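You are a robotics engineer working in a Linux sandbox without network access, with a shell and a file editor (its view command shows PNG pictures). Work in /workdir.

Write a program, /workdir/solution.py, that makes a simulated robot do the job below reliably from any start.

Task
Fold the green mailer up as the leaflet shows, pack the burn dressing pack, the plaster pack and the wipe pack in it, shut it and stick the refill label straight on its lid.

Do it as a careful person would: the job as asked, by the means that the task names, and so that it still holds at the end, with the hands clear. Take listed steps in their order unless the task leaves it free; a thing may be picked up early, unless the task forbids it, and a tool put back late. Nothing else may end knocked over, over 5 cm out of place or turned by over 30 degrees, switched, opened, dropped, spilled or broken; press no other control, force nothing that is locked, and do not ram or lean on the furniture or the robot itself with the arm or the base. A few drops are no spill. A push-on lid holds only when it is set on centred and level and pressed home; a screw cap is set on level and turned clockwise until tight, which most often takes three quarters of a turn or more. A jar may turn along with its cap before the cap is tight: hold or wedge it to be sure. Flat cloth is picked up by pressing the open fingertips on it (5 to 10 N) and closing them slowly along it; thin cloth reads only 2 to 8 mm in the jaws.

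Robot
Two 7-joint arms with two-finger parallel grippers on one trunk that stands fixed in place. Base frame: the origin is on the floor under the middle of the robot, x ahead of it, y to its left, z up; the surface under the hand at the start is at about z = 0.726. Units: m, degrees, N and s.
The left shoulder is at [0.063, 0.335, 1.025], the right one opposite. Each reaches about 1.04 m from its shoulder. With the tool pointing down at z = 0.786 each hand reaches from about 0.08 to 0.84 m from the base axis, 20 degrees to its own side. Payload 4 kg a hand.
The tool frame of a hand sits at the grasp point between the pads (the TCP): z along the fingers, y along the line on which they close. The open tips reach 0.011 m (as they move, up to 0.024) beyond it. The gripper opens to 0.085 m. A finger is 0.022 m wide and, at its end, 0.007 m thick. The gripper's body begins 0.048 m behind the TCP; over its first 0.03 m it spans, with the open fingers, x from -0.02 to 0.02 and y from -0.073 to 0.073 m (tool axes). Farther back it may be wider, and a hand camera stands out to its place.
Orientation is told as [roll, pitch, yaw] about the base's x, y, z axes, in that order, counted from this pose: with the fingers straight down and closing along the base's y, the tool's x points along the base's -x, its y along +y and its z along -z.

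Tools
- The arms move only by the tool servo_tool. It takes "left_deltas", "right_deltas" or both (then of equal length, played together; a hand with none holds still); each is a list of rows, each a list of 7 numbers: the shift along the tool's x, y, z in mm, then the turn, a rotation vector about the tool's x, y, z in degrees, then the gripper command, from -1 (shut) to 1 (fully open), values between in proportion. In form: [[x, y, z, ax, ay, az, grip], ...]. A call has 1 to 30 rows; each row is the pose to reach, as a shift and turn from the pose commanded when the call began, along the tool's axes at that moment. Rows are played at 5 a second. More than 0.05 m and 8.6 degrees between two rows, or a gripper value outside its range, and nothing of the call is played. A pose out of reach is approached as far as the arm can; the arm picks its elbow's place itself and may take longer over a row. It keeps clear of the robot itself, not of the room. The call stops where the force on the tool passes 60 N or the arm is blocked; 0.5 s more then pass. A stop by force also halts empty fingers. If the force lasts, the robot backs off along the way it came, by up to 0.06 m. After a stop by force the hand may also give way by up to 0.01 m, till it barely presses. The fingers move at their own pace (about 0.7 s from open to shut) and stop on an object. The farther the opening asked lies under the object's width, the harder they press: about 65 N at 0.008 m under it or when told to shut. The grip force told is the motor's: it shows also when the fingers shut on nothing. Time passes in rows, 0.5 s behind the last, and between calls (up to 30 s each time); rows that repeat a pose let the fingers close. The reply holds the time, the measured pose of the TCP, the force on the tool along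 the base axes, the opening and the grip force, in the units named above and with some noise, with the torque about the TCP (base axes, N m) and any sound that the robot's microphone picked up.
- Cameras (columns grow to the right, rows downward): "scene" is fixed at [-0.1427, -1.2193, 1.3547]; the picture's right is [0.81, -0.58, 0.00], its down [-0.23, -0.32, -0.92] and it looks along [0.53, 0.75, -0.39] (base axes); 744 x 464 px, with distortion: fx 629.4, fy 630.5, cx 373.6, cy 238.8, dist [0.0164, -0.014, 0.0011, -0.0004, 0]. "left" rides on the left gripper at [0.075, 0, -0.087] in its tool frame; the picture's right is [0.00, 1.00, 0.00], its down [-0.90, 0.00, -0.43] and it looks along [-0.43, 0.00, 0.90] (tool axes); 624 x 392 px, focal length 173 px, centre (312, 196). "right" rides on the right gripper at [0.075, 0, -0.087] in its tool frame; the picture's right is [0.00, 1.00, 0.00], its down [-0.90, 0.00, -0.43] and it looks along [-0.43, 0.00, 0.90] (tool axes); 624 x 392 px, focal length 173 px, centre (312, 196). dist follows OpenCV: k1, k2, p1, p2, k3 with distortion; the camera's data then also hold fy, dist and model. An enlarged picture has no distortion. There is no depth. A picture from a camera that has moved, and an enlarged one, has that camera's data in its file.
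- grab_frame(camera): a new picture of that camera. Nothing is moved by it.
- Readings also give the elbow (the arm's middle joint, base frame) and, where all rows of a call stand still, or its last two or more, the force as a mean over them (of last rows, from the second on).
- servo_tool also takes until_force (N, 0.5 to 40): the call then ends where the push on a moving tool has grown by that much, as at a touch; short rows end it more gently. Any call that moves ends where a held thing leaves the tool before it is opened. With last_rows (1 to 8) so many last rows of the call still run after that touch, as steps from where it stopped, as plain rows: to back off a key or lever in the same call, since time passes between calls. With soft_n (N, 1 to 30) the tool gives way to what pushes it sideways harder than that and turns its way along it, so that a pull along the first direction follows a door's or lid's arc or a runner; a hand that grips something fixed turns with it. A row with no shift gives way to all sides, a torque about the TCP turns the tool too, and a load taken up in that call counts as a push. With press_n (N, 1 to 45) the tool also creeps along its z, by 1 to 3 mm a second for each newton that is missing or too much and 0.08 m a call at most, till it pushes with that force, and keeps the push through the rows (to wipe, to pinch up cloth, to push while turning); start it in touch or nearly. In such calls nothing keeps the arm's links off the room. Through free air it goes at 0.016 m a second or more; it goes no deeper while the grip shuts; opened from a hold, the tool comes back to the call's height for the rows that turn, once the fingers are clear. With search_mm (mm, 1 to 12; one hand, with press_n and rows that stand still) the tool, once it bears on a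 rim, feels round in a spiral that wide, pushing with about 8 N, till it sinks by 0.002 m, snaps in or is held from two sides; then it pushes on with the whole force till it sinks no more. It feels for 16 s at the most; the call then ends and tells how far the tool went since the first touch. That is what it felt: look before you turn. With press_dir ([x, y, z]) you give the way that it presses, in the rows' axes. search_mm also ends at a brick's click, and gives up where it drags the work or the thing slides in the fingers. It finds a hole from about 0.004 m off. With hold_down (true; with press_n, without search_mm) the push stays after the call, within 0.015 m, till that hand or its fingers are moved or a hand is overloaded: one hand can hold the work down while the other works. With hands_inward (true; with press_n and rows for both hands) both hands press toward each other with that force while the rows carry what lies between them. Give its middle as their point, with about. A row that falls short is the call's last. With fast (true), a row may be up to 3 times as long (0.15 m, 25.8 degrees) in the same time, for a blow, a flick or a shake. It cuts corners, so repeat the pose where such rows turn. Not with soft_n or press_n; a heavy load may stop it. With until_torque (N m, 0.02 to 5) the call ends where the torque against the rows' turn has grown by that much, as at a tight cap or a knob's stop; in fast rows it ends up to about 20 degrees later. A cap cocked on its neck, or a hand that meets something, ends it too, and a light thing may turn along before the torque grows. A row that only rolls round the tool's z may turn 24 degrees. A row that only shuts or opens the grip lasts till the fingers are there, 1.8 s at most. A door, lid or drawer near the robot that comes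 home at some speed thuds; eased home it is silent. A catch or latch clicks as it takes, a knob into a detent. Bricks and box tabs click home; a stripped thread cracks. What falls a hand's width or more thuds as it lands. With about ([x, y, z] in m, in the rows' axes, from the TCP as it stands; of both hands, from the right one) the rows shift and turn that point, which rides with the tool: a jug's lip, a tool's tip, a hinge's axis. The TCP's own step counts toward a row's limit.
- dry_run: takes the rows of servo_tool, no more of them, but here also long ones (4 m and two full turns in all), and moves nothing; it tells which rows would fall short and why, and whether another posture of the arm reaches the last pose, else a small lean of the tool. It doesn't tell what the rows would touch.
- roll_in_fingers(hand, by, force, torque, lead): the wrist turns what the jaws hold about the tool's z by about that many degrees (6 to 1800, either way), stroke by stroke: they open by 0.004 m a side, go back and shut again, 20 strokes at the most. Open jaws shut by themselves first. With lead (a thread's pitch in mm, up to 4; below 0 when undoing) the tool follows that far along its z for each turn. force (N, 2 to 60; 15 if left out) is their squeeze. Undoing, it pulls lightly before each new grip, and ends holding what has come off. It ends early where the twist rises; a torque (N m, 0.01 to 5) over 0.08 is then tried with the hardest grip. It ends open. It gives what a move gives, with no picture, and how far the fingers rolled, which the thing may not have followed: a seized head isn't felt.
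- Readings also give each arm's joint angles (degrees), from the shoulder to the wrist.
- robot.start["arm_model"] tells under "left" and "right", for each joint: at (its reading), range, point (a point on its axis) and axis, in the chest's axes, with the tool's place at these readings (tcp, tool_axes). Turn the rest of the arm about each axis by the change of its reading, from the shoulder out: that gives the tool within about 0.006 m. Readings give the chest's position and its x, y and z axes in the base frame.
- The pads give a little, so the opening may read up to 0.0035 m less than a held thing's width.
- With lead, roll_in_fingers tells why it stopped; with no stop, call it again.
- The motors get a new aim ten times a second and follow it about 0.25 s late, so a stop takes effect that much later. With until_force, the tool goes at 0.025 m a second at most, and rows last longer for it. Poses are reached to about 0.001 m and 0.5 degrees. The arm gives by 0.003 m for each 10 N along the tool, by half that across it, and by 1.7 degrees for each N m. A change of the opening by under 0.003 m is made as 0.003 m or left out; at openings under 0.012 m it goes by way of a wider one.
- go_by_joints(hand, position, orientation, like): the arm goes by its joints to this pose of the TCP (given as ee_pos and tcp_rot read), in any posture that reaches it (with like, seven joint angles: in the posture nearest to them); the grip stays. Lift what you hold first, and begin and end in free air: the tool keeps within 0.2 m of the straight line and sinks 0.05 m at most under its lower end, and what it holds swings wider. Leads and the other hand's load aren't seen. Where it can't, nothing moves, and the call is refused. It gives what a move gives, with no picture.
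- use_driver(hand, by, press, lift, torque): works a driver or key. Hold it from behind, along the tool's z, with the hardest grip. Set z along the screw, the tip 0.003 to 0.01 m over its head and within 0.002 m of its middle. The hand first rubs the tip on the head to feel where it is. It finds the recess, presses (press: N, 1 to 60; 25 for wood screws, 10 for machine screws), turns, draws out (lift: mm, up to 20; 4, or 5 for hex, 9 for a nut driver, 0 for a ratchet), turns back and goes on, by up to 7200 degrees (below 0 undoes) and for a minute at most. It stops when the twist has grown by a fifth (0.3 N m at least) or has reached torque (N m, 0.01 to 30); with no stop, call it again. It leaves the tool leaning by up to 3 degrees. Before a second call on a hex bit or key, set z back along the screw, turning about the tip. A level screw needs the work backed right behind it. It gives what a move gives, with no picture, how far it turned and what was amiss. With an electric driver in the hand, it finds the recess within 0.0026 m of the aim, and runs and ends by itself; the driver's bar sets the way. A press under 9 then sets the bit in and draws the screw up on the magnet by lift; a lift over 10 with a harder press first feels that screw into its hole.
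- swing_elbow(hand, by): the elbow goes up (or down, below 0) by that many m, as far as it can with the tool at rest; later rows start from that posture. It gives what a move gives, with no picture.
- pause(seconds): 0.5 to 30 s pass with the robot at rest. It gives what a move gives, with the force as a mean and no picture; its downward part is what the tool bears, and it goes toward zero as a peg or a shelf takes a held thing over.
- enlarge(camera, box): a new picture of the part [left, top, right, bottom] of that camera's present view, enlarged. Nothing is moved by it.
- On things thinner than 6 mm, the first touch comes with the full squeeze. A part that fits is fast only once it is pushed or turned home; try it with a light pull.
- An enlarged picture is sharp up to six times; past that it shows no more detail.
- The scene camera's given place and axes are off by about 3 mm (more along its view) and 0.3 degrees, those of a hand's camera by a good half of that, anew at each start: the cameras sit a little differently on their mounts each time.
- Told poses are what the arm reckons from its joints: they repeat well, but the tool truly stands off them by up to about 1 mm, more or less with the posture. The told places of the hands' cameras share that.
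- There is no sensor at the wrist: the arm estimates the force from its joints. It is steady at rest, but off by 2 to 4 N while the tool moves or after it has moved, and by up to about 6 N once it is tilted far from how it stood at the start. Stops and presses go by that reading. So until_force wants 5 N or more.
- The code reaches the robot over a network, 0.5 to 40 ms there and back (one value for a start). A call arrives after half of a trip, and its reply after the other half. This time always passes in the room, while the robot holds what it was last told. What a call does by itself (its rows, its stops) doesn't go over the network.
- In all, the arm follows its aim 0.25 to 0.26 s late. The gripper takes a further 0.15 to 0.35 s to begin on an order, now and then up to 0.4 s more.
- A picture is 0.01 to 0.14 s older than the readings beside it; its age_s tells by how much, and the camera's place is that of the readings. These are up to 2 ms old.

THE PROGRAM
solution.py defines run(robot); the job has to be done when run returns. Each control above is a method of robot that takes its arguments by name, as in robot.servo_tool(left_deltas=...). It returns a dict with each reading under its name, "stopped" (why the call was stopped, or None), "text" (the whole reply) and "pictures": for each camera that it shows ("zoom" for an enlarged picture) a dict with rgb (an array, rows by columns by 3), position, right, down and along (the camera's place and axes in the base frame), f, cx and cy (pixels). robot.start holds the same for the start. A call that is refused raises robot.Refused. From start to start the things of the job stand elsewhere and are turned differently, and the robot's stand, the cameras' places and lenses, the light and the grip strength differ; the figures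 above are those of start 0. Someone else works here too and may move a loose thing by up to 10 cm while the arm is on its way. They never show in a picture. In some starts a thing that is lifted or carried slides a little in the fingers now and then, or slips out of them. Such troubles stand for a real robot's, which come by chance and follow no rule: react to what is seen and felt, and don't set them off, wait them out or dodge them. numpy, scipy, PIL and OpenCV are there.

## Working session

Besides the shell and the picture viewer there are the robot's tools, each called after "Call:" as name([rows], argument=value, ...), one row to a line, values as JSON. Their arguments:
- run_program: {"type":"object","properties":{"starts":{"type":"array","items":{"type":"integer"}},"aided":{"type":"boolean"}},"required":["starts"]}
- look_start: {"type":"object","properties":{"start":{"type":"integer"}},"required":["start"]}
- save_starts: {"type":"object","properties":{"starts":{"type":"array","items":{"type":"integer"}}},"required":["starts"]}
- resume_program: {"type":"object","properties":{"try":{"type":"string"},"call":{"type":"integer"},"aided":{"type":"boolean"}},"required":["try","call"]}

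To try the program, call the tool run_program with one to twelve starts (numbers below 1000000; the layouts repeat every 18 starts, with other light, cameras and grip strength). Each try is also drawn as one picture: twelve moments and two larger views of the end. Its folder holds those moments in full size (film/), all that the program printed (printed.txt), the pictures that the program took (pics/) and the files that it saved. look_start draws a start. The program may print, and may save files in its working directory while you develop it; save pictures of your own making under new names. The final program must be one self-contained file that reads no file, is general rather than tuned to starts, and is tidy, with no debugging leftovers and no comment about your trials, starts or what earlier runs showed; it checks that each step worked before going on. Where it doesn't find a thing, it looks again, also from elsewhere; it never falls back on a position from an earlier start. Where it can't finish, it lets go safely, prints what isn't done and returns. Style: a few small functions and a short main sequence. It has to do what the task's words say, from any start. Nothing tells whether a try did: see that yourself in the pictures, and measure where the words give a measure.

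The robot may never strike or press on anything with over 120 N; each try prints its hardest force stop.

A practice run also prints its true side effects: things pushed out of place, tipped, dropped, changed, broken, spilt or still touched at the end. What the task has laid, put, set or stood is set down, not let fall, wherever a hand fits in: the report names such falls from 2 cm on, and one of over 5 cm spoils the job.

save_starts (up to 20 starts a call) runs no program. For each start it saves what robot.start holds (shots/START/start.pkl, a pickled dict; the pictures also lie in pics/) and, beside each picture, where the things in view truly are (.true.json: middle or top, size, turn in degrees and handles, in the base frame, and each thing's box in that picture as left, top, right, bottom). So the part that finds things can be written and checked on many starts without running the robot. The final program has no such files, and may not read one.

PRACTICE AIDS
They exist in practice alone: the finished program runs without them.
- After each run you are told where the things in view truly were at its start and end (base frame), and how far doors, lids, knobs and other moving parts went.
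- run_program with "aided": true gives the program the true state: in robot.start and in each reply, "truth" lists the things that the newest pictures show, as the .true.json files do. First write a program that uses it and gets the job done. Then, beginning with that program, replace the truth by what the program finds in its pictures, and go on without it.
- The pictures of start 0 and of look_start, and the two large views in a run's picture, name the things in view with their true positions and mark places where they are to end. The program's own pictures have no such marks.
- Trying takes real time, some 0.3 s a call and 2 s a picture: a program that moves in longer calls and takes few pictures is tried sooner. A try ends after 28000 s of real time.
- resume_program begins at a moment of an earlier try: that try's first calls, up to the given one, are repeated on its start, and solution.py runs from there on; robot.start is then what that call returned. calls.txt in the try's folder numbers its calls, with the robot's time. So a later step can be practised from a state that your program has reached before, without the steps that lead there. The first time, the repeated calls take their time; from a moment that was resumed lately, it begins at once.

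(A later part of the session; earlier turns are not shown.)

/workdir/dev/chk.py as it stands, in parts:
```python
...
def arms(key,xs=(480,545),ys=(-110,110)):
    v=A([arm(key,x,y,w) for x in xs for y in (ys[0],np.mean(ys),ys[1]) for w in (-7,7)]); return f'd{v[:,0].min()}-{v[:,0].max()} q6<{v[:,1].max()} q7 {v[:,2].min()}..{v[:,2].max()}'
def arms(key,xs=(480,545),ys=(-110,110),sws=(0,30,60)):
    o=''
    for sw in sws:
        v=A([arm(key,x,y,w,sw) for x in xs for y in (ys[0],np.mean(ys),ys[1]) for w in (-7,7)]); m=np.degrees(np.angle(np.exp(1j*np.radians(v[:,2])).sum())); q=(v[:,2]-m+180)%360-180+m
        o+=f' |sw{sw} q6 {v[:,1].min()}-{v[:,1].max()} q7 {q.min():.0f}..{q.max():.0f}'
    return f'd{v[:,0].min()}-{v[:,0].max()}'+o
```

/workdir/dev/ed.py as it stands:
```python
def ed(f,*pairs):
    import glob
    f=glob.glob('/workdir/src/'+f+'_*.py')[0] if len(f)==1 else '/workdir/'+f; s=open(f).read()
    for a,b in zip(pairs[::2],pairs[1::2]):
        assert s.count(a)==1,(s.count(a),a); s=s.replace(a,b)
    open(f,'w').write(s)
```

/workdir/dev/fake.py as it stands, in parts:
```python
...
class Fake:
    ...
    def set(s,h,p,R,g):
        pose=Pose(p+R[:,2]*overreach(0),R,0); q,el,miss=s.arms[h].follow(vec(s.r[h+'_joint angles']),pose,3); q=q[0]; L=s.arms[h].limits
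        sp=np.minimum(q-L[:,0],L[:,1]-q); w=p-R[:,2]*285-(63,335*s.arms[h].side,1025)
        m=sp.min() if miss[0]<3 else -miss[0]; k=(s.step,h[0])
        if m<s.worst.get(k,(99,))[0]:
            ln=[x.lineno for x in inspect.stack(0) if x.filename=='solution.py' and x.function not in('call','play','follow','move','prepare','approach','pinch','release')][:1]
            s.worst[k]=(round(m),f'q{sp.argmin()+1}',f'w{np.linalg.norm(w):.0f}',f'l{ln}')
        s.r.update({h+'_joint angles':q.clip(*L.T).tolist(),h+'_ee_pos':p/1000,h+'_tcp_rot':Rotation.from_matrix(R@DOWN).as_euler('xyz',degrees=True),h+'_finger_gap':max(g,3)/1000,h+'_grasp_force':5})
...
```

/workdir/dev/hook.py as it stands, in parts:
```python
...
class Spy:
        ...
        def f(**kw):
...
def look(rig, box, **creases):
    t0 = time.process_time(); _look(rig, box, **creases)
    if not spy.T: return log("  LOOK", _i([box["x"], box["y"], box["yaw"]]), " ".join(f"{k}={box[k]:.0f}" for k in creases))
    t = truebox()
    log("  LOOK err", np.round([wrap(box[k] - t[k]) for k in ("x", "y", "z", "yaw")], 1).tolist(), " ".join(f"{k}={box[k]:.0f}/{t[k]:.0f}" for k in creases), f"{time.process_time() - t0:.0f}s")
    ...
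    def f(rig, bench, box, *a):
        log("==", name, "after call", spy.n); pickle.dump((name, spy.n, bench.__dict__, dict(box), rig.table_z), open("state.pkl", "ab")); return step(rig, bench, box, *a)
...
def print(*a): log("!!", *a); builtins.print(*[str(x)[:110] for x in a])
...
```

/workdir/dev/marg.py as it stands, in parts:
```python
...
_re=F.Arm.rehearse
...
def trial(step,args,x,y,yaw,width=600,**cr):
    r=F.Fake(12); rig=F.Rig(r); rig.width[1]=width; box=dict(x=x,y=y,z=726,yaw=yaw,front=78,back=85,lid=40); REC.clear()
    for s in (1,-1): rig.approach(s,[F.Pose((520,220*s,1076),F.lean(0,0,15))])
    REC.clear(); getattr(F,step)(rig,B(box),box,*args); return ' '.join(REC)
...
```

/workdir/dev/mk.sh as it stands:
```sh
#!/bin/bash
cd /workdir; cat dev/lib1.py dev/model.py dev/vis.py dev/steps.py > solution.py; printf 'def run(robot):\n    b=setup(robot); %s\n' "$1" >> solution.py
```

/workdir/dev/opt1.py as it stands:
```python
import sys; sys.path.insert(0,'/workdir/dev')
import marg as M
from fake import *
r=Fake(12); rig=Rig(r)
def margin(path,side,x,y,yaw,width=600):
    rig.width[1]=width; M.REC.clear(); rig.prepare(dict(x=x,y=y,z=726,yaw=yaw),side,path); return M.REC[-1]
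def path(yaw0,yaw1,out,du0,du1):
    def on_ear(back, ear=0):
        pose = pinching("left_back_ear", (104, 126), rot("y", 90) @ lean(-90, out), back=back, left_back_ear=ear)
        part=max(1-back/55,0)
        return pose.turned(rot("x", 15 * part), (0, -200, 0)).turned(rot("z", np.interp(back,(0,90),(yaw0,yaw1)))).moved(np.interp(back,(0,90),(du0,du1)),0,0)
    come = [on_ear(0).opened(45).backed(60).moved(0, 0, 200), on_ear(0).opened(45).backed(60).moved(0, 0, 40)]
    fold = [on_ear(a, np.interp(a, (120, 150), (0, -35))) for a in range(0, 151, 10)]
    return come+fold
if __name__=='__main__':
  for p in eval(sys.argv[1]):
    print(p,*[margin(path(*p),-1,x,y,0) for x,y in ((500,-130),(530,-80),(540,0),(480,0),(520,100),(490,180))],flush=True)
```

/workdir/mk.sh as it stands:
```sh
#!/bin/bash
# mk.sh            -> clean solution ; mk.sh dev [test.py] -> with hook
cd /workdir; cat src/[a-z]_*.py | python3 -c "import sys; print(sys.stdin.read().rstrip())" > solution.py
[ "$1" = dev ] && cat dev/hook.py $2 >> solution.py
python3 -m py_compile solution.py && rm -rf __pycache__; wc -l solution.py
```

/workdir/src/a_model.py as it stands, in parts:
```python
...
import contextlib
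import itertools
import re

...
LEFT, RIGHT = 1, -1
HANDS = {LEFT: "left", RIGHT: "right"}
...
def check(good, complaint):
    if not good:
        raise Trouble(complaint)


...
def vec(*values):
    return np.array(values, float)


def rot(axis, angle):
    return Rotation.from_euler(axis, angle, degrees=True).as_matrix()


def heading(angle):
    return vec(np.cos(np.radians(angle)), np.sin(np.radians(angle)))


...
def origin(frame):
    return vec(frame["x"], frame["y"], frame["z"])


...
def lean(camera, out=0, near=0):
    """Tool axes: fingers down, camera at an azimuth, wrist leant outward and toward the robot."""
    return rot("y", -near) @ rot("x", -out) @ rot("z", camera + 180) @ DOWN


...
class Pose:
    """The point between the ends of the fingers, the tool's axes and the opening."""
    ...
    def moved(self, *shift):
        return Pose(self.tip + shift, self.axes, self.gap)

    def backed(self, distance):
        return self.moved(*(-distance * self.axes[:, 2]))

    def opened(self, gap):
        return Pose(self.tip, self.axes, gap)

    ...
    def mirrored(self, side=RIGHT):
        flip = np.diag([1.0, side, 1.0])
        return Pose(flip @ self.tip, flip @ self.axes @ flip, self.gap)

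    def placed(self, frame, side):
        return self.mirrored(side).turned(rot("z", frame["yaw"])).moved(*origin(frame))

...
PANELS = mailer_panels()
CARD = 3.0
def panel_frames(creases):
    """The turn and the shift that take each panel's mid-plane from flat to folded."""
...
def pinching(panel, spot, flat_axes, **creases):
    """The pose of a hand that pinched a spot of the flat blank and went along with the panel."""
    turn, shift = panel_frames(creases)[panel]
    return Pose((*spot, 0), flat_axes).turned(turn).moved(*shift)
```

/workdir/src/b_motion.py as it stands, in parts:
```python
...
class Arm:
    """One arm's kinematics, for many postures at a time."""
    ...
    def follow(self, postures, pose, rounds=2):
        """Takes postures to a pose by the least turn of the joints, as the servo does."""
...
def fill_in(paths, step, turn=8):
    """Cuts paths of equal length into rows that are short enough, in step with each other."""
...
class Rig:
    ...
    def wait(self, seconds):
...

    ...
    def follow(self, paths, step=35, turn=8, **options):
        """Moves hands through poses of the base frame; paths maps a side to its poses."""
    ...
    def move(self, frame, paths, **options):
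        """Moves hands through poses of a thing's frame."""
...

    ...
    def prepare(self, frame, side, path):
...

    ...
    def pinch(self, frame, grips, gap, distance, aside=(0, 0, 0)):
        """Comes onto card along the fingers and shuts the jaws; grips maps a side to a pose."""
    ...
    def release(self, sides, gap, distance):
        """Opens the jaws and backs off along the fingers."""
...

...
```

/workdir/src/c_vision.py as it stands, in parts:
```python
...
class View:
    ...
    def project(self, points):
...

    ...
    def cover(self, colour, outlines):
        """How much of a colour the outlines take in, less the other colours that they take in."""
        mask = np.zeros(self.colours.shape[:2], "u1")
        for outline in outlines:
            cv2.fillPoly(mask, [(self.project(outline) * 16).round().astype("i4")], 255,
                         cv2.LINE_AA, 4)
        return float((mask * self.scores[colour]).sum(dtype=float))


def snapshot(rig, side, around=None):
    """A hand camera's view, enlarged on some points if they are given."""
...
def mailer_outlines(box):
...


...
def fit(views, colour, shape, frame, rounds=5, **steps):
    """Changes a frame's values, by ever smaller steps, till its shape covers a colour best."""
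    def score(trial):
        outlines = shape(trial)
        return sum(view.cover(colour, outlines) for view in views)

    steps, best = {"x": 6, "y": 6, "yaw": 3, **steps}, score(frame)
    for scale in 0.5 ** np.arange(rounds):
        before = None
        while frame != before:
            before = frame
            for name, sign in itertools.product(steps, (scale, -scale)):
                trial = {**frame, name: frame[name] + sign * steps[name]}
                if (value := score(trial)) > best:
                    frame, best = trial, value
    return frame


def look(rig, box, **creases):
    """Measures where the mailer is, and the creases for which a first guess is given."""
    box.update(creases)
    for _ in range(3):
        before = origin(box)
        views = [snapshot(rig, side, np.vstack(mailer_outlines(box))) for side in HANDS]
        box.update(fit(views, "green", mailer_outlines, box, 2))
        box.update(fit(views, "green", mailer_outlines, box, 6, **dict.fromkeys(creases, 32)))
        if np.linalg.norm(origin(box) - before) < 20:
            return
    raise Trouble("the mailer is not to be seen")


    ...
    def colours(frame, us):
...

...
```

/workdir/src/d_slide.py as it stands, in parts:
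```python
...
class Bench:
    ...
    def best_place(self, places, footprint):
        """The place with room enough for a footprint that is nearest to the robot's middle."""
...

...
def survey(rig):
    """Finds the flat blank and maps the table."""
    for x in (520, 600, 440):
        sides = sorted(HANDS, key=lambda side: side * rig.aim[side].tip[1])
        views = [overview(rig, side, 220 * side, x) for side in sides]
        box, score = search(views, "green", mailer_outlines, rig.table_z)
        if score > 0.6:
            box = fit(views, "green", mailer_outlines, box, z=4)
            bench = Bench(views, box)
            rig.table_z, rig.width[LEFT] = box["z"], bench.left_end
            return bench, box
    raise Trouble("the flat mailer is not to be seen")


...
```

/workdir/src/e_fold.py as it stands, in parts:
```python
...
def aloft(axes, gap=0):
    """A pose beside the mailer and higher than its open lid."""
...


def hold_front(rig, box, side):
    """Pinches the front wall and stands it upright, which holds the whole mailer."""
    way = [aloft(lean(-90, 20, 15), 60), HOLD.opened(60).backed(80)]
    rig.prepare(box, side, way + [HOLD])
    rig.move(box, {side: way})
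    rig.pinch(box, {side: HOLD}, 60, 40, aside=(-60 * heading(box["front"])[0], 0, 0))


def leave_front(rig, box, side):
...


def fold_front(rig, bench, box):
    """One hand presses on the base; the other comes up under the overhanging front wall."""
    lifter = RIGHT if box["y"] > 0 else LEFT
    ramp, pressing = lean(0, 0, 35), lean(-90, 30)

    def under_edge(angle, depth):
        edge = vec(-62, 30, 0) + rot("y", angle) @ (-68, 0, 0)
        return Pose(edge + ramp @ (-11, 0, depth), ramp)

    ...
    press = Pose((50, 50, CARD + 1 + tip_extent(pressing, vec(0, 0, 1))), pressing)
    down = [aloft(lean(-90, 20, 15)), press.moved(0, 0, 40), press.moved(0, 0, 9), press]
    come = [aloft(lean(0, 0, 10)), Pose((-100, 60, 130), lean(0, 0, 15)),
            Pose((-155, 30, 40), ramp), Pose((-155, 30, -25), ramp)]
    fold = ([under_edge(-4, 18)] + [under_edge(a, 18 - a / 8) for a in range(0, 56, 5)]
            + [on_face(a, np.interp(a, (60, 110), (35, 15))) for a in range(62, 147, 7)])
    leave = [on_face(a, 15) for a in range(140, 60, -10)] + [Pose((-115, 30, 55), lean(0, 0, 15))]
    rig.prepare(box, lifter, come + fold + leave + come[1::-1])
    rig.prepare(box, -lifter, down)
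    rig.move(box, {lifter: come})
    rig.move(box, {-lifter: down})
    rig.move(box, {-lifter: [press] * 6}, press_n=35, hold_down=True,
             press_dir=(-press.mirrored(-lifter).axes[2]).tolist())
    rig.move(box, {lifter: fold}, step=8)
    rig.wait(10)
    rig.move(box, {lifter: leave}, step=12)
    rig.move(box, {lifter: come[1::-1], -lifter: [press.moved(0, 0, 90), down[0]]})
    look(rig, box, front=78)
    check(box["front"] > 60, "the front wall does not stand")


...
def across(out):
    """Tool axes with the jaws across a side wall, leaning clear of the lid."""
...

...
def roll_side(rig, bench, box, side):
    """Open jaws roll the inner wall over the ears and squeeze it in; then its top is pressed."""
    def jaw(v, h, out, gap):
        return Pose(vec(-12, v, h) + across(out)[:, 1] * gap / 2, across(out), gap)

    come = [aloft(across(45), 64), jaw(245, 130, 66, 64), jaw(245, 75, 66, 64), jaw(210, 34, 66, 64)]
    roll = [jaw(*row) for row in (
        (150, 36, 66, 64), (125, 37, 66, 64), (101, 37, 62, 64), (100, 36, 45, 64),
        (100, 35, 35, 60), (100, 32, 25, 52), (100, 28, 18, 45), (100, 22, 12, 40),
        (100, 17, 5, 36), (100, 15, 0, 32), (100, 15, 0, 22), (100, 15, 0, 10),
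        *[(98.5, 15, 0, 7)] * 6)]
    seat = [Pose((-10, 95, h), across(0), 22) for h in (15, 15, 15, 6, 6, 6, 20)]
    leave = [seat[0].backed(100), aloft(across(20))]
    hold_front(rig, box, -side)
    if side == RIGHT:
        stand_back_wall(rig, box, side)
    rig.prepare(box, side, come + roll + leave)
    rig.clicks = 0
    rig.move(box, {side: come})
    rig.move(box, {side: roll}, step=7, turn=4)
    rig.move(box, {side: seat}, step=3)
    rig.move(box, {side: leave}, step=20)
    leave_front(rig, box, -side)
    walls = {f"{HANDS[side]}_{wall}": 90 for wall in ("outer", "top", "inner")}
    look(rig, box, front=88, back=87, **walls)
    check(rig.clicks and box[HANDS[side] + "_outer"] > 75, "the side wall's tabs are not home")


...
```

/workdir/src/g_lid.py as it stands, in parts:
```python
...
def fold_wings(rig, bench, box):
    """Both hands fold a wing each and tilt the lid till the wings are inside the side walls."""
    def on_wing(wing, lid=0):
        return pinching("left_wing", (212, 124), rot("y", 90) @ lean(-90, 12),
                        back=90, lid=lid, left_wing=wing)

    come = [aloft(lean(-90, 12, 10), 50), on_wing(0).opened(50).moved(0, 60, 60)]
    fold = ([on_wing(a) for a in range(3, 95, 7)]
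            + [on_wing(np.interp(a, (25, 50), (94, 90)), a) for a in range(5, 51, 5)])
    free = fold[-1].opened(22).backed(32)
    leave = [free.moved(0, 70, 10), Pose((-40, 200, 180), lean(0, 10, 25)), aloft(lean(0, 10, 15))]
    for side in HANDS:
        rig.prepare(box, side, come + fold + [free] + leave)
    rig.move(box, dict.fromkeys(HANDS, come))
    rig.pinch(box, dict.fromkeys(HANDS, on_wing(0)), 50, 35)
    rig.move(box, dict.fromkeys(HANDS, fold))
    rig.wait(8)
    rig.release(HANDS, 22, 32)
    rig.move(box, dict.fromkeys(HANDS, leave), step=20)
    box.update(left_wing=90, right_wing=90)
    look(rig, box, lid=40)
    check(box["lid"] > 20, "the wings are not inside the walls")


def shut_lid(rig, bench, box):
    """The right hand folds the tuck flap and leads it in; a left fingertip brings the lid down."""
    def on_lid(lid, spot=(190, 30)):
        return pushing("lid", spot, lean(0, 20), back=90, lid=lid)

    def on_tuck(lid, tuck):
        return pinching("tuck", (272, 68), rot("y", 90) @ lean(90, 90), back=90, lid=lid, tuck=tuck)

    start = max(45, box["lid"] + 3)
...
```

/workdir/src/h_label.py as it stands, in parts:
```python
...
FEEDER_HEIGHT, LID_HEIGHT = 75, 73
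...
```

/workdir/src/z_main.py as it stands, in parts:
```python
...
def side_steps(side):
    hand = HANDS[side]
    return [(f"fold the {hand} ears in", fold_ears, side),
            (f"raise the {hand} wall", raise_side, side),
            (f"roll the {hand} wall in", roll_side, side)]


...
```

```bash
cd /workdir && python3 - <<'P'
import sys; sys.path.insert(0,'dev')
from ed import ed
ed('c','''        """How much of a colour the outlines take in, less the other colours that they take in."""
        mask = np.zeros(self.colours.shape[:2], "u1")
        for outline in outlines:
            cv2.fillPoly(mask, [(self.project(outline) * 16).round().astype("i4")], 255,
                         cv2.LINE_AA, 4)
''','''        """How much of a colour the near faces of some cards take in, less the other colours."""
        mask = np.zeros(self.colours.shape[:2], "u1")
        for outline in outlines:
            normal = np.linalg.svd(outline - outline[0])[2][2]
            face = outline + normal * np.sign((self.eye - outline[0]) @ normal) * CARD / 2
            cv2.fillPoly(mask, [(self.project(face) * 16).round().astype("i4")], 255, cv2.LINE_AA, 4)
''','''                    frame, best = trial, value
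    return frame
''','''                    frame, best = trial, value
    return {**frame, "cover": best}
''','''    """Measures where the mailer is, and the creases for which a first guess is given."""
    box.update(creases)
    for _ in range(3):
        before = origin(box)
        views = [snapshot(rig, side, np.vstack(mailer_outlines(box))) for side in HANDS]
        box.update(fit(views, "green", mailer_outlines, box, 2))
        box.update(fit(views, "green", mailer_outlines, box, 6, **dict.fromkeys(creases, 32)))
''','''    """Measures the mailer's place and its loose creases, beginning with the angles given."""
    box.update(creases)
    loose = {crease: 32 for crease in PANELS if crease in box and crease not in box["fixed"]}
    for _ in range(3):
        before = origin(box)
        views = [snapshot(rig, side, np.vstack(mailer_outlines(box))) for side in HANDS]
        match = functools.partial(fit, views, "green", mailer_outlines)
        rough = match(box, 2), match(box, 3, x=0, y=0, yaw=0, **loose)
        box.update(max((match(frame, 6, **loose) for frame in rough), key=lambda f: f["cover"]))
''')
ed('a','import itertools\n','import functools\nimport itertools\n')
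ed('d','return bench, box\n','return bench, {**box, "fixed": set()}\n')
ed('e','''    come = [aloft(across(45), 64), jaw(245, 130, 66, 64), jaw(245, 75, 66, 64), jaw(210, 34, 66, 64)]
''','''    hand = HANDS[side]
    end = vec(-12, 98, 0) + vec(0, *heading(box[hand + "_outer"])) * 144
    come = [aloft(across(45), 30), Pose(end + (0, 35, 30), across(45), 30),
            Pose(np.maximum(end + (0, 35, -40), (-12, 0, 30)), across(50), 30)]
''','''    seat = [Pose((-10, 95, h), across(0), 22) for h in (15, 15, 15, 6, 6, 6, 20)]
    leave = [seat[0].backed(100), aloft(across(20))]
''','''    free = [Pose((-12, 95, 15), across(0), 26).backed(way) for way in (0, 0, 0, 80)]
    seat = [Pose((-10, 96, h), lean(60, 0, 15)) for h in (90, 68, 68, 68, 90)]
    leave = [seat[-1].moved(0, 50, 80), aloft(across(20))]
    box.setdefault(hand + "_inner", 0)
''','come + roll + leave','come + roll + free + seat + leave',
'''    rig.clicks = 0
''','''    rig.clicks = 0
''','''    rig.move(box, {side: seat}, step=3)
    rig.move(box, {side: leave}, step=20)
    leave_front(rig, box, -side)
    walls = {f"{HANDS[side]}_{wall}": 90 for wall in ("outer", "top", "inner")}
    look(rig, box, front=88, back=87, **walls)
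    check(rig.clicks and box[HANDS[side] + "_outer"] > 75, "the side wall's tabs are not home")
''','''    rig.move(box, {side: free + seat[:1]}, step=20)
    rig.move(box, {side: seat}, step=4)
    rig.move(box, {side: leave})
    leave_front(rig, box, -side)
    check(rig.clicks, "the side wall's tabs did not click home")
    square(box, "front", "back",
           *(f"{hand}_{part}" for part in ("front_ear", "back_ear", "outer", "top", "inner")))
    look(rig, box)
''','''def hold_front(rig, box, side):''','''def square(box, *creases):
    """Notes that these creases are now held at a right angle."""
    box.update(dict.fromkeys(creases, 90), fixed=box["fixed"].union(creases))


def hold_front(rig, box, side):''')
ed('f','h + 7)','h + 8.5)')
s=open('src/g_lid.py').read()
s=s[:s.index('def shut_lid')].replace('box.update(left_wing=90, right_wing=90)\n    look(rig, box, lid=40)','square(box, "left_wing", "right_wing")\n    look(rig, box, lid=28)').replace('box["lid"] > 20','box["lid"] > 15')+'''def pin_box(rig, box):
    """The left hand presses on its side wall. Gives that hand's way back."""
    press = Pose((-25, 103, 72), lean(90, 25))
    way = [aloft(lean(0, 10, 15)), press.moved(0, 70, 110), press.moved(0, 3, 12)]
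    press_down(rig, box, LEFT, way + [press], 22)
    return way[::-1]


def fold_tuck(rig, bench, box):
    """The right hand takes the tuck flap from the side and creases it."""
    def on_tuck(tuck):
        return pinching("tuck", (284, 64), rot("y", 90) @ lean(90, 90),
                        back=90, lid=box["lid"], tuck=tuck)

    if box.setdefault("tuck", 0) > 40:
        return
    fold = [on_tuck(a) for a in np.linspace(box["tuck"], 97, 12)]
    come = [aloft(fold[0].axes), fold[0].opened(46).backed(90)]
    ease = [on_tuck(a) for a in range(90, 50, -8)]
    leave = [ease[-1].backed(110), aloft(lean(45, 30, 10))]
    rig.prepare(box, RIGHT, come + fold + ease + leave)
    unpin = pin_box(rig, box)
    rig.move(box, {RIGHT: come})
    rig.pinch(box, {RIGHT: fold[0]}, 46, 35)
    rig.move(box, {RIGHT: fold}, turn=6)
    rig.wait(10)
    rig.move(box, {RIGHT: ease}, turn=6)
    rig.release([RIGHT], 28, 45)
    rig.move(box, {RIGHT: leave, LEFT: unpin})
    look(rig, box, tuck=55)
    check(box["tuck"] > 40, "the tuck flap is not creased")


def shut_lid(rig, bench, box):
    """With one finger on the tuck flap and one on the lid, the right hand leads the flap in."""
    def by_pad(panel, u, gap, **creases):
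        turn, shift = panel_frames(dict(back=90, **creases))[panel]
        middle = rot("y", -22) @ (gap / 2 if panel == "tuck" else -gap / 2, 0, 0)
        return Pose(turn @ (u, 10, -CARD / 2) + shift + middle, lean(90, 0, 22), gap)

    def astride(lid, tuck):
        down_flap = min((48 * heading(lid - 22)[0] - 2) / heading(tuck)[1], 45)
        return by_pad("tuck", 250 + down_flap, 48, lid=lid, tuck=tuck)

    stops = (box["lid"], box["tuck"] - 12), (45, 90), (50, 118), (62, 118), (69, 106)
    lead = [astride(*angles) for leg in zip(stops, stops[1:]) for angles in np.linspace(*leg, 6)[1:]]
    shut = [by_pad("lid", 206, 70, lid=lid) for lid in (70, 75, 80, 85, 90, 92)]
    press = [Pose((-45, 0, LID_HEIGHT + h), lean(90, 0, 10)) for h in (40, 10, -7, -7, -7, 20)]
    come = [aloft(lean(45, 10, 15), 48), lead[0].moved(0, 30, 80), lead[0].moved(0, 0, 25)]
    rig.prepare(box, RIGHT, come + lead + shut + press)
    unpin = pin_box(rig, box)
    rig.move(box, {RIGHT: come})
    rig.move(box, {RIGHT: lead}, step=5)
    rig.move(box, {RIGHT: shut}, step=3)
    rig.move(box, {RIGHT: [shut[-1].moved(0, 0, 45)], LEFT: unpin})
    rig.move(box, {RIGHT: press}, step=6)
    rig.move(box, {RIGHT: [aloft(lean(0, 10, 15))]})
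    look(rig, box, lid=90, tuck=90)
    check(box["lid"] > 86, "the lid is not shut")
'''
open('src/g_lid.py','w').write(s)
ed('e','''    rig.prepare(box, -lifter, down)
    rig.move(box, {lifter: come})
    rig.move(box, {-lifter: down})
    rig.move(box, {-lifter: [press] * 6}, press_n=35, hold_down=True,
             press_dir=(-press.mirrored(-lifter).axes[2]).tolist())
''','''    press_down(rig, box, -lifter, down, 35)
    rig.move(box, {lifter: come})
''','''def fold_front(rig, bench, box):''','''def press_down(rig, box, side, way, force):
    """Takes a hand along a way and leaves it pressing down at the end."""
    rig.prepare(box, side, way)
    rig.move(box, {side: way})
    rig.move(box, {side: way[-1:] * 6}, press_n=force, hold_down=True,
             press_dir=(-way[-1].mirrored(side).axes[2]).tolist())


def fold_front(rig, bench, box):''')
ed('dev/marg.py','lid=40)','lid=28,tuck=TK,right_outer=48,left_outer=48,fixed=set())','REC=[]','REC=[]; TK=55*("shut_lid" in sys.argv)')
P
./mk.sh; for s in fold_wings fold_tuck shut_lid; do echo $s; python3 dev/marg.py $s 620,0,0,510 620,-28,0,490 600,0,0 640,0,0 580,0,0; done;  for s in "raise_side 1" "roll_side 1" "fold_ears 1"; do echo $s; python3 dev/marg.py $s 520,-216,0,488 520,-168,0,512 545,-116,0,572 600,0,0,700; done; for s in "raise_side -1" "roll_side -1" "fold_ears -1"; do echo $s; python3 dev/marg.py $s 537,-124,0,488 600,0,0 576,80,0; done
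```

```text
1144 solution.py
fold_wings
620,0,0,510 L-30:elbow@31/51 R-29:elbow@30/51
620,-28,0,490 L-26:elbow@31/51 R-33:elbow@31/51
600,0,0 L-30:elbow@31/51 R-30:elbow@33/51
640,0,0 L-18:q7@39/51 R-18:q7@39/51
580,0,0 L-30:elbow@33/51 R-30:elbow@39/51
fold_tuck
620,0,0,510 R26:elbow@43/53 L29:elbow@1/21
620,-28,0,490 R22:elbow@43/53 L27:elbow@0/21
600,0,0 R23:elbow@43/53 L47:sing@20/21
640,0,0 R23:elbow@44/53 L47:q6@8/21
580,0,0 R23:elbow@43/53 L45:sing@20/21
shut_lid
620,0,0,510 R24:q7@37/49 L29:elbow@1/21
620,-28,0,490 R23:sing@38/49 L27:elbow@0/21
600,0,0 R23:elbow@37/49 L47:sing@20/21
640,0,0 R27:q7@37/49 L47:q6@8/21
580,0,0 R22:elbow@37/49 L45:sing@20/21
raise_side 1
520,-216,0,488 R28:elbow@10/16 L-2:elbow@8/44
520,-168,0,512 R23:elbow@9/16 L-2:q6@8/44
545,-116,0,572 R27:elbow@3/16 L20:elbow@26/44
600,0,0,700 R32:sing@15/16 L21:elbow@27/44
roll_side 1
520,-216,0,488 R28:elbow@10/16 L13:elbow@54/70
520,-168,0,512 R23:elbow@9/16 L7:elbow@54/70
545,-116,0,572 R27:elbow@3/16 L8:elbow@54/70
600,0,0,700 R32:sing@15/16 L9:elbow@54/70
fold_ears 1
520,-216,0,488 R28:elbow@10/16 L15:elbow@84/120
520,-168,0,512 R23:elbow@9/16 L12:elbow@84/120
545,-116,0,572 R27:elbow@3/16 L12:sing@102/120
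600,0,0,700 R32:sing@15/16 L17:elbow@84/120
raise_side -1
537,-124,0,488 L23:sing@15/16 R20:elbow@8/44
600,0,0 L29:sing@15/16 R21:elbow@26/44
576,80,0 L25:elbow@7/16 R22:elbow@26/44
roll_side -1
537,-124,0,488 L23:sing@15/16 R31:elbow@26/31 R9:elbow@15/70
600,0,0 L29:sing@15/16 R27:elbow@0/31 R9:sing@22/70
576,80,0 L25:elbow@7/16 R32:elbow@0/31 R9:elbow@11/70
fold_ears -1
537,-124,0,488 L23:sing@15/16 R15:sing@84/120
600,0,0 L29:sing@15/16 R17:elbow@84/120
576,80,0 L25:elbow@7/16 R14:elbow@84/120
```

```bash
cd /workdir && grep -n "approach" runs/047*/log.txt | sed -n '/^[0-9]*:34[34] /p'; cat > dev/tr.py <<'P'
import sys; sys.path.insert(0,'/workdir/dev')
import marg as M
from marg import F,np
def rehearse(self,rows,now,room):
    out=M._re(self,rows,now,room)
    if len(rows)>25 and self.side==int(sys.argv[1]):
        seen=[]
        for q in out:
            if any(abs(q-s).max()<40 for s in seen): continue
            seen.append(q); q=q[None]; print('--')
            for i,row in enumerate(rows):
                q,el,miss=self.follow(q,row)
                if i%8==0: print(i,q[0].round().astype(int).tolist(),el[0].round().astype(int).tolist())
            if len(seen)>=int(sys.argv[2]): break
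    return out
F.Arm.rehearse=rehearse
M.trial(sys.argv[3],[int(a) for a in sys.argv[5:]],*map(float,sys.argv[4].split(',')))
P
python3 dev/tr.py 1 3 fold_wings 620,0,0
```

```text
298:343 prepare/approach:335 t722 L[-32,232,309]F[-1,1,-1]g0.0/57 q[46,43,86,80,-58,93,123] box[620,0,0,0] 
299:344 prepare/approach:335 t733 R[-29,-229,309]F[3,0,0]g66.0/0 q[42,34,68,79,133,-83,-63] box[620,0,0,0] lid=-1
--
0 [45, 48, 91, 78, -64, 98, 125] [293, 115, 1301]
8 [32, 63, 79, 53, -74, 102, 107] [385, 137, 1210]
16 [48, 65, 85, 72, -77, 90, 75] [325, 51, 1195]
24 [59, 71, 94, 73, -75, 88, 12] [276, -6, 1159]
32 [89, 90, 96, 123, -119, 53, 42] [77, -91, 1019]
40 [82, 93, 103, 139, -129, 73, 61] [136, -84, 1003]
48 [53, 59, 108, 94, -77, 98, 47] [286, 47, 1239]
--
0 [44, 56, 103, 78, 106, -108, -51] [321, 95, 1256]
8 [33, 67, 90, 52, 97, -107, -72] [394, 126, 1181]
16 [48, 71, 94, 71, 95, -97, -104] [334, 39, 1156]
24 [58, 75, 102, 73, 98, -94, -167] [284, -12, 1127]
32 [88, 98, 104, 123, 62, -63, -145] [86, -85, 960]
40 [81, 99, 110, 139, 52, -80, -125] [146, -76, 955]
48 [51, 64, 114, 94, 98, -106, -132] [310, 41, 1202]
--
0 [9, 88, 176, 76, -16, -156, -113] [478, 280, 1038]
8 [12, 92, 178, 51, -14, -136, -112] [476, 263, 1010]
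16 [22, 102, 173, 70, 0, -138, -148] [449, 194, 939]
24 [34, 102, 170, 72, 25, -137, -194] [412, 117, 938]
32 [39, 134, 188, 121, 36, -122, -197] [308, 150, 736]
40 [32, 133, 187, 138, 34, -132, -184] [331, 178, 740]
48 [19, 93, 168, 93, 20, -157, -175] [463, 211, 999]
```

```bash
cd /workdir && cat > dev/tr.py <<'P'
"""tr.py side step x,y,yaw[,width] args : margins of all distinct candidates"""
import sys; sys.path.insert(0,'/workdir/dev')
import marg as M
from marg import F,np
def rehearse(self,rows,now,room):
    out=M._re(self,rows,now,room)
    if len(rows)>25 and self.side==int(sys.argv[1]):
        seen=[]; print('--',len(rows))
        for q in out:
            if q[1]<5 or any(abs(q-s).max()<20 for s in seen): continue
            seen.append(q); q=q[None]; W={}
            for i,row in enumerate(rows):
                q,el,miss=self.follow(q,row); sp=np.minimum(q-self.limits[:,0],self.limits[:,1]-q)[0]
                c={f'q{k+1}':sp[k] for k in range(7)}; c.update(sing=abs(q[0,5]),elbow=room(el)[0]/4,str=q[0,3]-12,miss=99 if miss[0]<30 else -99)
                for k in c: W[k]=min(W.get(k,(99,)),(round(c[k]),i))
            if len(seen)<10: print(seen[-1].round().astype(int).tolist(),{k:v for k,v in W.items() if v[0]<12})
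    return out
F.Arm.rehearse=rehearse
M.trial(sys.argv[2],[int(a) for a in sys.argv[4:]],*map(float,sys.argv[3].split(',')))
P
python3 dev/tr.py 1 fold_wings 620,0,0;  python3 dev/tr.py 1 raise_side 520,-168,0,512 1
```

```text
-- 51
[45, 48, 91, 78, -64, 98, 125] {'q4': (4, 39), 'elbow': (-30, 31)}
[44, 56, 103, 78, 106, -108, -51] {'q4': (4, 39), 'q6': (6, 50), 'q7': (8, 24), 'elbow': (-29, 30)}
[42, 38, 72, 78, 129, -86, -62] {'q4': (4, 39), 'q7': (4, 24), 'elbow': (-30, 33)}
[9, 88, 176, 76, -16, -156, -113] {'q2': (-19, 34), 'q3': (-21, 36), 'q4': (6, 39), 'q6': (-40, 46), 'q7': (-26, 34), 'elbow': (-41, 34)}
[-18, 29, -36, 75, 8, 68, 76] {'q4': (4, 39), 'sing': (2, 30), 'elbow': (-25, 34), 'miss': (-99, 41)}
[-4, 26, -13, 76, -5, 68, 86] {'q4': (4, 39), 'sing': (2, 30), 'elbow': (-17, 34), 'miss': (-99, 41)}
[-27, 36, -58, 75, 23, 71, 65] {'q4': (4, 39), 'sing': (3, 30), 'elbow': (-30, 34), 'miss': (-99, 31)}
[15, 25, 17, 77, -21, 70, 97] {'q4': (5, 39), 'sing': (2, 30), 'elbow': (0, 34), 'miss': (-99, 41)}
[-33, 48, -82, 74, 44, 80, 50] {'q4': (6, 39), 'q7': (0, 39), 'sing': (9, 43), 'elbow': (11, 0), 'miss': (-99, 31)}
-- 44
[65, 42, 94, 112, -86, 96, 40] {'q6': (-2, 8), 'elbow': (2, 26)}
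[63, 52, 104, 112, 88, -110, -140] {'q6': (-11, 8), 'q7': (-10, 27), 'elbow': (-1, 26)}
[64, 33, 84, 112, 99, -84, -141] {'q6': (4, 8), 'q7': (-16, 27), 'elbow': (5, 26)}
[-17, 17, -31, 110, 129, -40, -162] {'sing': (0, 18), 'elbow': (-21, 8)}
[-22, 18, -38, 110, -48, 38, 16] {'sing': (0, 18), 'elbow': (-33, 8)}
[55, 72, 122, 112, -108, 138, 33] {'q6': (-32, 8), 'elbow': (-3, 23)}
[-26, 86, -132, 109, 86, 83, -94] {'q2': (-13, 11), 'q6': (6, 26), 'elbow': (-34, 11)}
[52, 77, 128, 112, 65, -145, -153] {'q6': (-36, 8), 'q7': (-8, 27), 'elbow': (-2, 24)}
[46, 85, 137, 112, -134, 156, 11] {'q5': (11, 11), 'q6': (-42, 3), 'elbow': (3, 26)}
```

```bash
cd /workdir && cat > dev/opt2.py <<'P'
from opt1 import *
def path(out,L):
    def on_wing(wing, lid=0):
        return pinching("left_wing", (212, 124), rot("y", 90) @ lean(-90, out), back=90, lid=lid, left_wing=wing)
    come = [aloft(lean(-90, 12, 10), 50), on_wing(0).opened(50).moved(0, 60, 60)]
    fold = ([on_wing(a) for a in range(3, 95, 7)] + [on_wing(np.interp(a, (25, 50), (94, 90)), a) for a in range(5, L+1, 5)])
    free = fold[-1].opened(22).backed(32)
    leave = [Pose((-55,125,120),lean(0,0,45)),Pose((-20, 190, 180), lean(0, 10, 20)), aloft(lean(0, 10, 15))]
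    return come+fold+[free]+leave
for p in eval(sys.argv[1]):
    print(p,*[margin(path(*p),s,x,y,0,500) for x in (620,650,680) for s,y in ((1,0),(-1,-28))],flush=True)
P
cd dev; python3 opt2.py "[(o,L) for o in (0,6,12) for L in (45,50)]"
```

```text
(0, 45) L3:sing@32/48 R5:sing@39/48 L0:sing@32/48 R4:sing@32/48 L-11:str@8/48 R-1:str@7/48
(0, 50) L3:sing@32/49 R5:sing@40/49 L0:sing@32/49 R4:sing@32/49 L-11:str@8/49 R-1:str@7/49
(6, 45) L3:sing@31/48 R5:sing@39/48 L0:sing@31/48 R4:sing@31/48 L1:str@7/48 R1:sing@31/48
(6, 50) L3:sing@31/49 R5:sing@40/49 L0:sing@31/49 R4:sing@31/49 L1:str@7/49 R1:sing@31/49
(12, 45) L2:sing@30/48 R5:sing@39/48 L0:sing@30/48 R4:sing@30/48 L2:sing@38/48 R1:sing@30/48
(12, 50) L2:sing@30/50 R5:sing@41/50 L0:sing@30/50 R4:sing@30/50 L2:sing@40/50 R1:sing@30/50
```

```bash
cd /workdir/dev && python3 - <<'P'
import sys; sys.argv=['','[]']
from opt2 import *
box=dict(x=630,y=0,z=726,yaw=0); P=[p.placed(box,1) for p in path(12,50)]; rows=fill_in({1:[P[0]]+P},25)[1]; A=rig.arms[1]
for q in ([-33,48,-82,74,44,80,50],[-18, 29, -36, 75, 8, 68, 76],[15, 25, 17, 77, -21, 70, 97],[30,30,45,77,-40,75,110]):
    q=A.follow(vec(q),rows[0],25)[0]; print('--')
    for i,row in enumerate(rows):
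        q,el,miss=A.follow(q,row)
        if i in(0,10,22,26,29,32,35,40,49): print(i,q[0].round().astype(int).tolist(),el[0].round().astype(int).tolist(),round(miss[0]))
P
```

```text
--
0 [-32, 48, -82, 71, 44, 82, 52] [316, 500, 1312] 0
10 [-7, 67, -69, 49, 50, 83, 50] [440, 389, 1196] 1
22 [2, 52, -48, 69, 47, 66, -49] [388, 324, 1288] 2
26 [8, 42, -37, 92, 62, 45, -80] [338, 301, 1339] 18
29 [23, 39, -20, 111, 99, 35, -127] [301, 238, 1357] 26
32 [29, 48, -18, 123, 129, 59, -161] [332, 185, 1311] 26
35 [34, 50, -18, 128, 129, 70, -168] [330, 154, 1296] 1
40 [11, 27, -14, 116, 63, 12, -79] [233, 285, 1405] 120
--
0 [-17, 30, -36, 72, 8, 70, 76] [257, 397, 1390] 0
10 [2, 56, -29, 50, 13, 74, 65] [407, 326, 1263] 0
22 [24, 43, -1, 70, 6, 55, -24] [326, 220, 1331] 3
26 [38, 36, 11, 93, 15, 28, -46] [262, 185, 1364] 13
29 [64, 42, 41, 112, 23, -1, -66] [187, 83, 1341] 16
32 [82, 64, 61, 124, 9, -26, -72] [116, -45, 1208] 22
35 [90, 69, 64, 130, 1, -31, -73] [70, -66, 1167] 1
40 [20, 25, -2, 115, 46, 9, -65] [197, 246, 1414] 127
--
0 [14, 26, 17, 73, -21, 73, 97] [243, 290, 1401] 0
10 [18, 53, 16, 51, -25, 76, 84] [382, 229, 1276] 0
22 [45, 48, 42, 72, -32, 60, 0] [287, 113, 1304] 3
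26 [59, 43, 47, 94, -34, 32, -5] [215, 86, 1331] 5
29 [63, 41, 39, 112, -39, -1, -3] [190, 82, 1339] 7
32 [61, 48, 26, 124, -38, -36, -11] [218, 60, 1306] 12
35 [66, 50, 25, 130, -41, -46, -14] [200, 36, 1291] 0
40 [37, 27, 21, 116, -23, 7, 2] [209, 221, 1403] 20
--
0 [30, 30, 47, 74, -36, 78, 108] [249, 227, 1386] 0
10 [27, 56, 41, 52, -46, 82, 93] [376, 175, 1256] 1
22 [53, 55, 64, 72, -51, 69, 11] [277, 58, 1261] 2
26 [68, 52, 68, 95, -58, 43, 12] [194, 21, 1277] 11
29 [68, 44, 47, 113, -91, 4, 46] [162, 37, 1309] 44
32 [88, 76, 76, 125, -146, 33, 74] [81, -80, 1120] 29
35 [95, 82, 78, 131, -153, 35, 75] [34, -87, 1076] 1
40 [63, 37, 60, 117, -79, 27, 52] [179, 110, 1363] 47
```

```bash
cd /workdir/dev && python3 - <<'P'
import sys; sys.argv=['','[]']
from opt2 import *
for lv in ([],[Pose((-60,100,130),lean(0,0,35)),Pose((-30,190,180),lean(0,10,20))],[Pose((-60,130,109),lean(0,0,62)),Pose((20,190,130),lean(-30,10,30))],[Pose((-60,125,130),lean(-30,0,45)),Pose((0,190,180),lean(-60,10,15))]):
  for o in (6,12):
    P=path(o,50)[:-3]+lv+[aloft(lean(-45,10,15))]*bool(lv)
    print(o,*[margin(P,s,x,y,0,w) for x in (620,650) for s,y,w in ((1,0,490),(1,0,650),(-1,-28,500))],flush=True)
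P
```

```text
6 L3:sing@31/37 L18:elbow@0/37 R15:q4@36/37 L0:sing@31/37 L17:q6@7/37 R17:q6@7/37
12 L2:sing@30/37 L16:q4@36/37 R12:q4@36/37 L0:sing@30/37 L20:q4@36/37 R16:q4@36/37
6 L3:sing@31/51 L14:elbow@47/51 R-1:elbow@34/51 L0:sing@31/51 L14:q6@7/51 R13:q6@7/51
12 L0:elbow@34/52 L14:elbow@48/52 R12:q4@36/52 L0:sing@30/52 L16:q6@7/52 R16:q4@36/52
6 L-28:elbow@31/53 L-28:elbow@31/53 R-30:elbow@31/53 L-23:elbow@30/53 L-23:elbow@30/53 R-28:elbow@31/53
12 L-29:elbow@30/53 L-29:elbow@30/53 R-30:elbow@30/53 L-24:elbow@30/53 L-24:elbow@30/53 R-29:elbow@30/53
6 L0:sing@42/53 L0:sing@42/53 R2:sing@42/53 L0:sing@31/53 L0:sing@31/53 R0:sing@42/53
12 L0:sing@43/54 L0:sing@43/54 R2:sing@43/54 L0:sing@30/54 L0:sing@30/54 R0:sing@43/54
```

```bash
cd /workdir/dev && python3 - <<'P'
import sys; sys.argv=['','[]']
from opt2 import *
for a,lv in ((Pose((40,170,300),lean(-90,5,5)),[Pose((-60,100,130),lean(0,0,35)),Pose((-30,170,180),lean(0,0,15)),Pose((-20,170,300),lean(0,0,15))]),):
  for o in (12,):
    P=[a]+path(o,50)[1:-3]+lv
    for y in (0,-30,-60,-90): print(y,*[margin(P,s,x,y,0,w) for x in (620,640) for s,w in ((1,490),(1,520),(1,560),(-1,500))],flush=True)
P
```

```text
0 L-1:elbow@32/48 L-1:elbow@32/48 L9:q6@1/48 R9:q6@1/48 L1:sing@28/48 L1:sing@28/48 L9:q6@1/48 R9:q6@1/48
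-30 L5:elbow@42/48 L13:elbow@42/48 L13:q6@1/48 R10:q6@1/48 L6:elbow@42/48 L12:q6@1/48 L12:q6@1/48 R10:q6@1/48
-60 L11:elbow@42/48 L13:q6@1/48 L13:q6@1/48 R9:q4@34/48 L12:elbow@42/48 L12:q6@1/48 L12:q6@1/48 R9:q6@1/48
-90 L15:q6@1/48 L15:q6@1/48 L15:q6@1/48 R0:elbow@33/48 L13:q6@1/48 L13:q6@1/48 L13:q6@1/48 R1:sing@27/48
```

```bash
cd /workdir && python3 - <<'P'
import sys; sys.path.insert(0,'dev')
from ed import ed
ed('g','''    come = [aloft(lean(-90, 12, 10), 50), on_wing(0).opened(50).moved(0, 60, 60)]''','''    come = [Pose((30, 175, 300), lean(-90, 5, 8), 50), on_wing(0).opened(50).moved(0, 40, 70)]''',
'''    leave = [free.moved(0, 70, 10), Pose((-40, 200, 180), lean(0, 10, 25)), aloft(lean(0, 10, 15))]
''','''    leave = [Pose((-60, 105, 130), lean(0, 0, 40)), Pose((-35, 170, 170), lean(0, 0, 20)),
             Pose((-20, 180, 300), lean(0, 0, 15))]
''')
ed('d','''    def best_place(self, places, footprint):
        """The place with room enough for a footprint that is nearest to the robot's middle."""''','''    def best_place(self, places, footprint, best_y=0):
        """Of the places with room enough for a footprint, the handiest."""''','abs(place["y"]))','abs(place["y"] - best_y))','dict(x=620, y=y','dict(x=630, y=y','(-110, 130), 20))','(-110, 130), 20), -44)')
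P
./mk.sh; sed -i 's/len(seen)<10/len(seen)<20/' dev/tr.py; python3 dev/tr.py 1 raise_side 520,-168,0,512 1; python3 dev/marg.py fold_wings 630,-44,0,490 630,-44,0,700 630,30,0,700
```

```text
1145 solution.py
-- 44
[65, 42, 94, 112, -86, 96, 40] {'q6': (-2, 8), 'elbow': (2, 26)}
[63, 52, 104, 112, 88, -110, -140] {'q6': (-11, 8), 'q7': (-10, 27), 'elbow': (-1, 26)}
[64, 33, 84, 112, 99, -84, -141] {'q6': (4, 8), 'q7': (-16, 27), 'elbow': (5, 26)}
[-17, 17, -31, 110, 129, -40, -162] {'sing': (0, 18), 'elbow': (-21, 8)}
[-22, 18, -38, 110, -48, 38, 16] {'sing': (0, 18), 'elbow': (-33, 8)}
[55, 72, 122, 112, -108, 138, 33] {'q6': (-32, 8), 'elbow': (-3, 23)}
[-26, 86, -132, 109, 86, 83, -94] {'q2': (-13, 11), 'q6': (6, 26), 'elbow': (-34, 11)}
[52, 77, 128, 112, 65, -145, -153] {'q6': (-36, 8), 'q7': (-8, 27), 'elbow': (-2, 24)}
[46, 85, 137, 112, -134, 156, 11] {'q5': (11, 11), 'q6': (-42, 3), 'elbow': (3, 26)}
[-35, 75, -119, 109, -104, -65, 90] {'q2': (2, 11), 'elbow': (-44, 6)}
[20, 100, 170, 111, 125, 148, -80] {'q2': (-20, 11), 'q3': (-27, 26), 'q5': (6, 26), 'q6': (-44, 43), 'elbow': (-44, 11)}
[38, 91, 147, 112, -172, 161, -23] {'q2': (6, 15), 'q3': (5, 26), 'q5': (-22, 11), 'q6': (-46, 1), 'elbow': (-9, 15)}
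[31, 96, 156, 111, 155, 159, -54] {'q2': (-6, 11), 'q3': (-12, 26), 'q5': (-18, 26), 'q6': (-47, 43), 'elbow': (-27, 11)}
[-44, 39, -82, 109, 14, 28, -39] {'sing': (0, 10), 'elbow': (-52, 8)}
[-39, 66, -110, 109, 67, 53, -84] {'elbow': (-51, 7)}
[-44, 47, -91, 109, 36, 32, -59] {'sing': (0, 10), 'elbow': (-52, 8)}
[-42, 58, -102, 109, -123, -43, 103] {'sing': (3, 10), 'elbow': (-53, 8)}
[-7, 15, -18, 110, -56, 44, 22] {'sing': (6, 18), 'elbow': (-4, 8), 'miss': (-99, 19)}
[9, 14, 2, 111, -61, 48, 26] {'miss': (-99, 19)}
630,-44,0,490 L0:elbow@32/48 R3:sing@38/48
630,-44,0,700 L10:q6@1/48 R3:sing@38/48
630,30,0,700 L4:elbow@33/48 R10:q6@1/48
```

```bash
cd /workdir/dev && python3 - <<'P'
from fake import *
r=Fake(0)
for s in (1,-1):
    A=Arm(r.start,s); q=A.zero; M=np.diag([1,s,1]); print(q,np.linalg.norm(A.points[3]-A.points[1]),np.linalg.norm(A.points[5]-A.points[3]),np.linalg.norm(A.tcp-A.points[5]))
    best=[]
    for sg in itertools.product((1,-1),repeat=4):
      for off in (0,90,180,270):
        R=rot('ZYZ',(sg[0]*q[0],q[1],sg[1]*q[2]))@rot('y',q[3])@rot('ZYZ',(sg[2]*q[4],q[5],sg[3]*q[6]+off))
        best.append((round(abs(R-M@A.tool@M).max(),3),sg,off))
    print(sorted(best)[:2])
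P
```

```text
[ 31.03  23.34 -23.66  80.07   9.33  78.5  125.2 ] 420.73387075442355 314.4270026572146 309.5000323101758
[(np.float64(0.0), (-1, 1, 1, 1), 180), (np.float64(0.001), (1, -1, -1, -1), 180)]
[  35.53   23.82   75.48   88.35  -23.02   85.7  -139.55] 420.83427854679337 314.41736593260873 309.50008077543396
[(np.float64(0.0), (-1, 1, 1, 1), 180), (np.float64(0.002), (1, -1, -1, -1), 180)]
```

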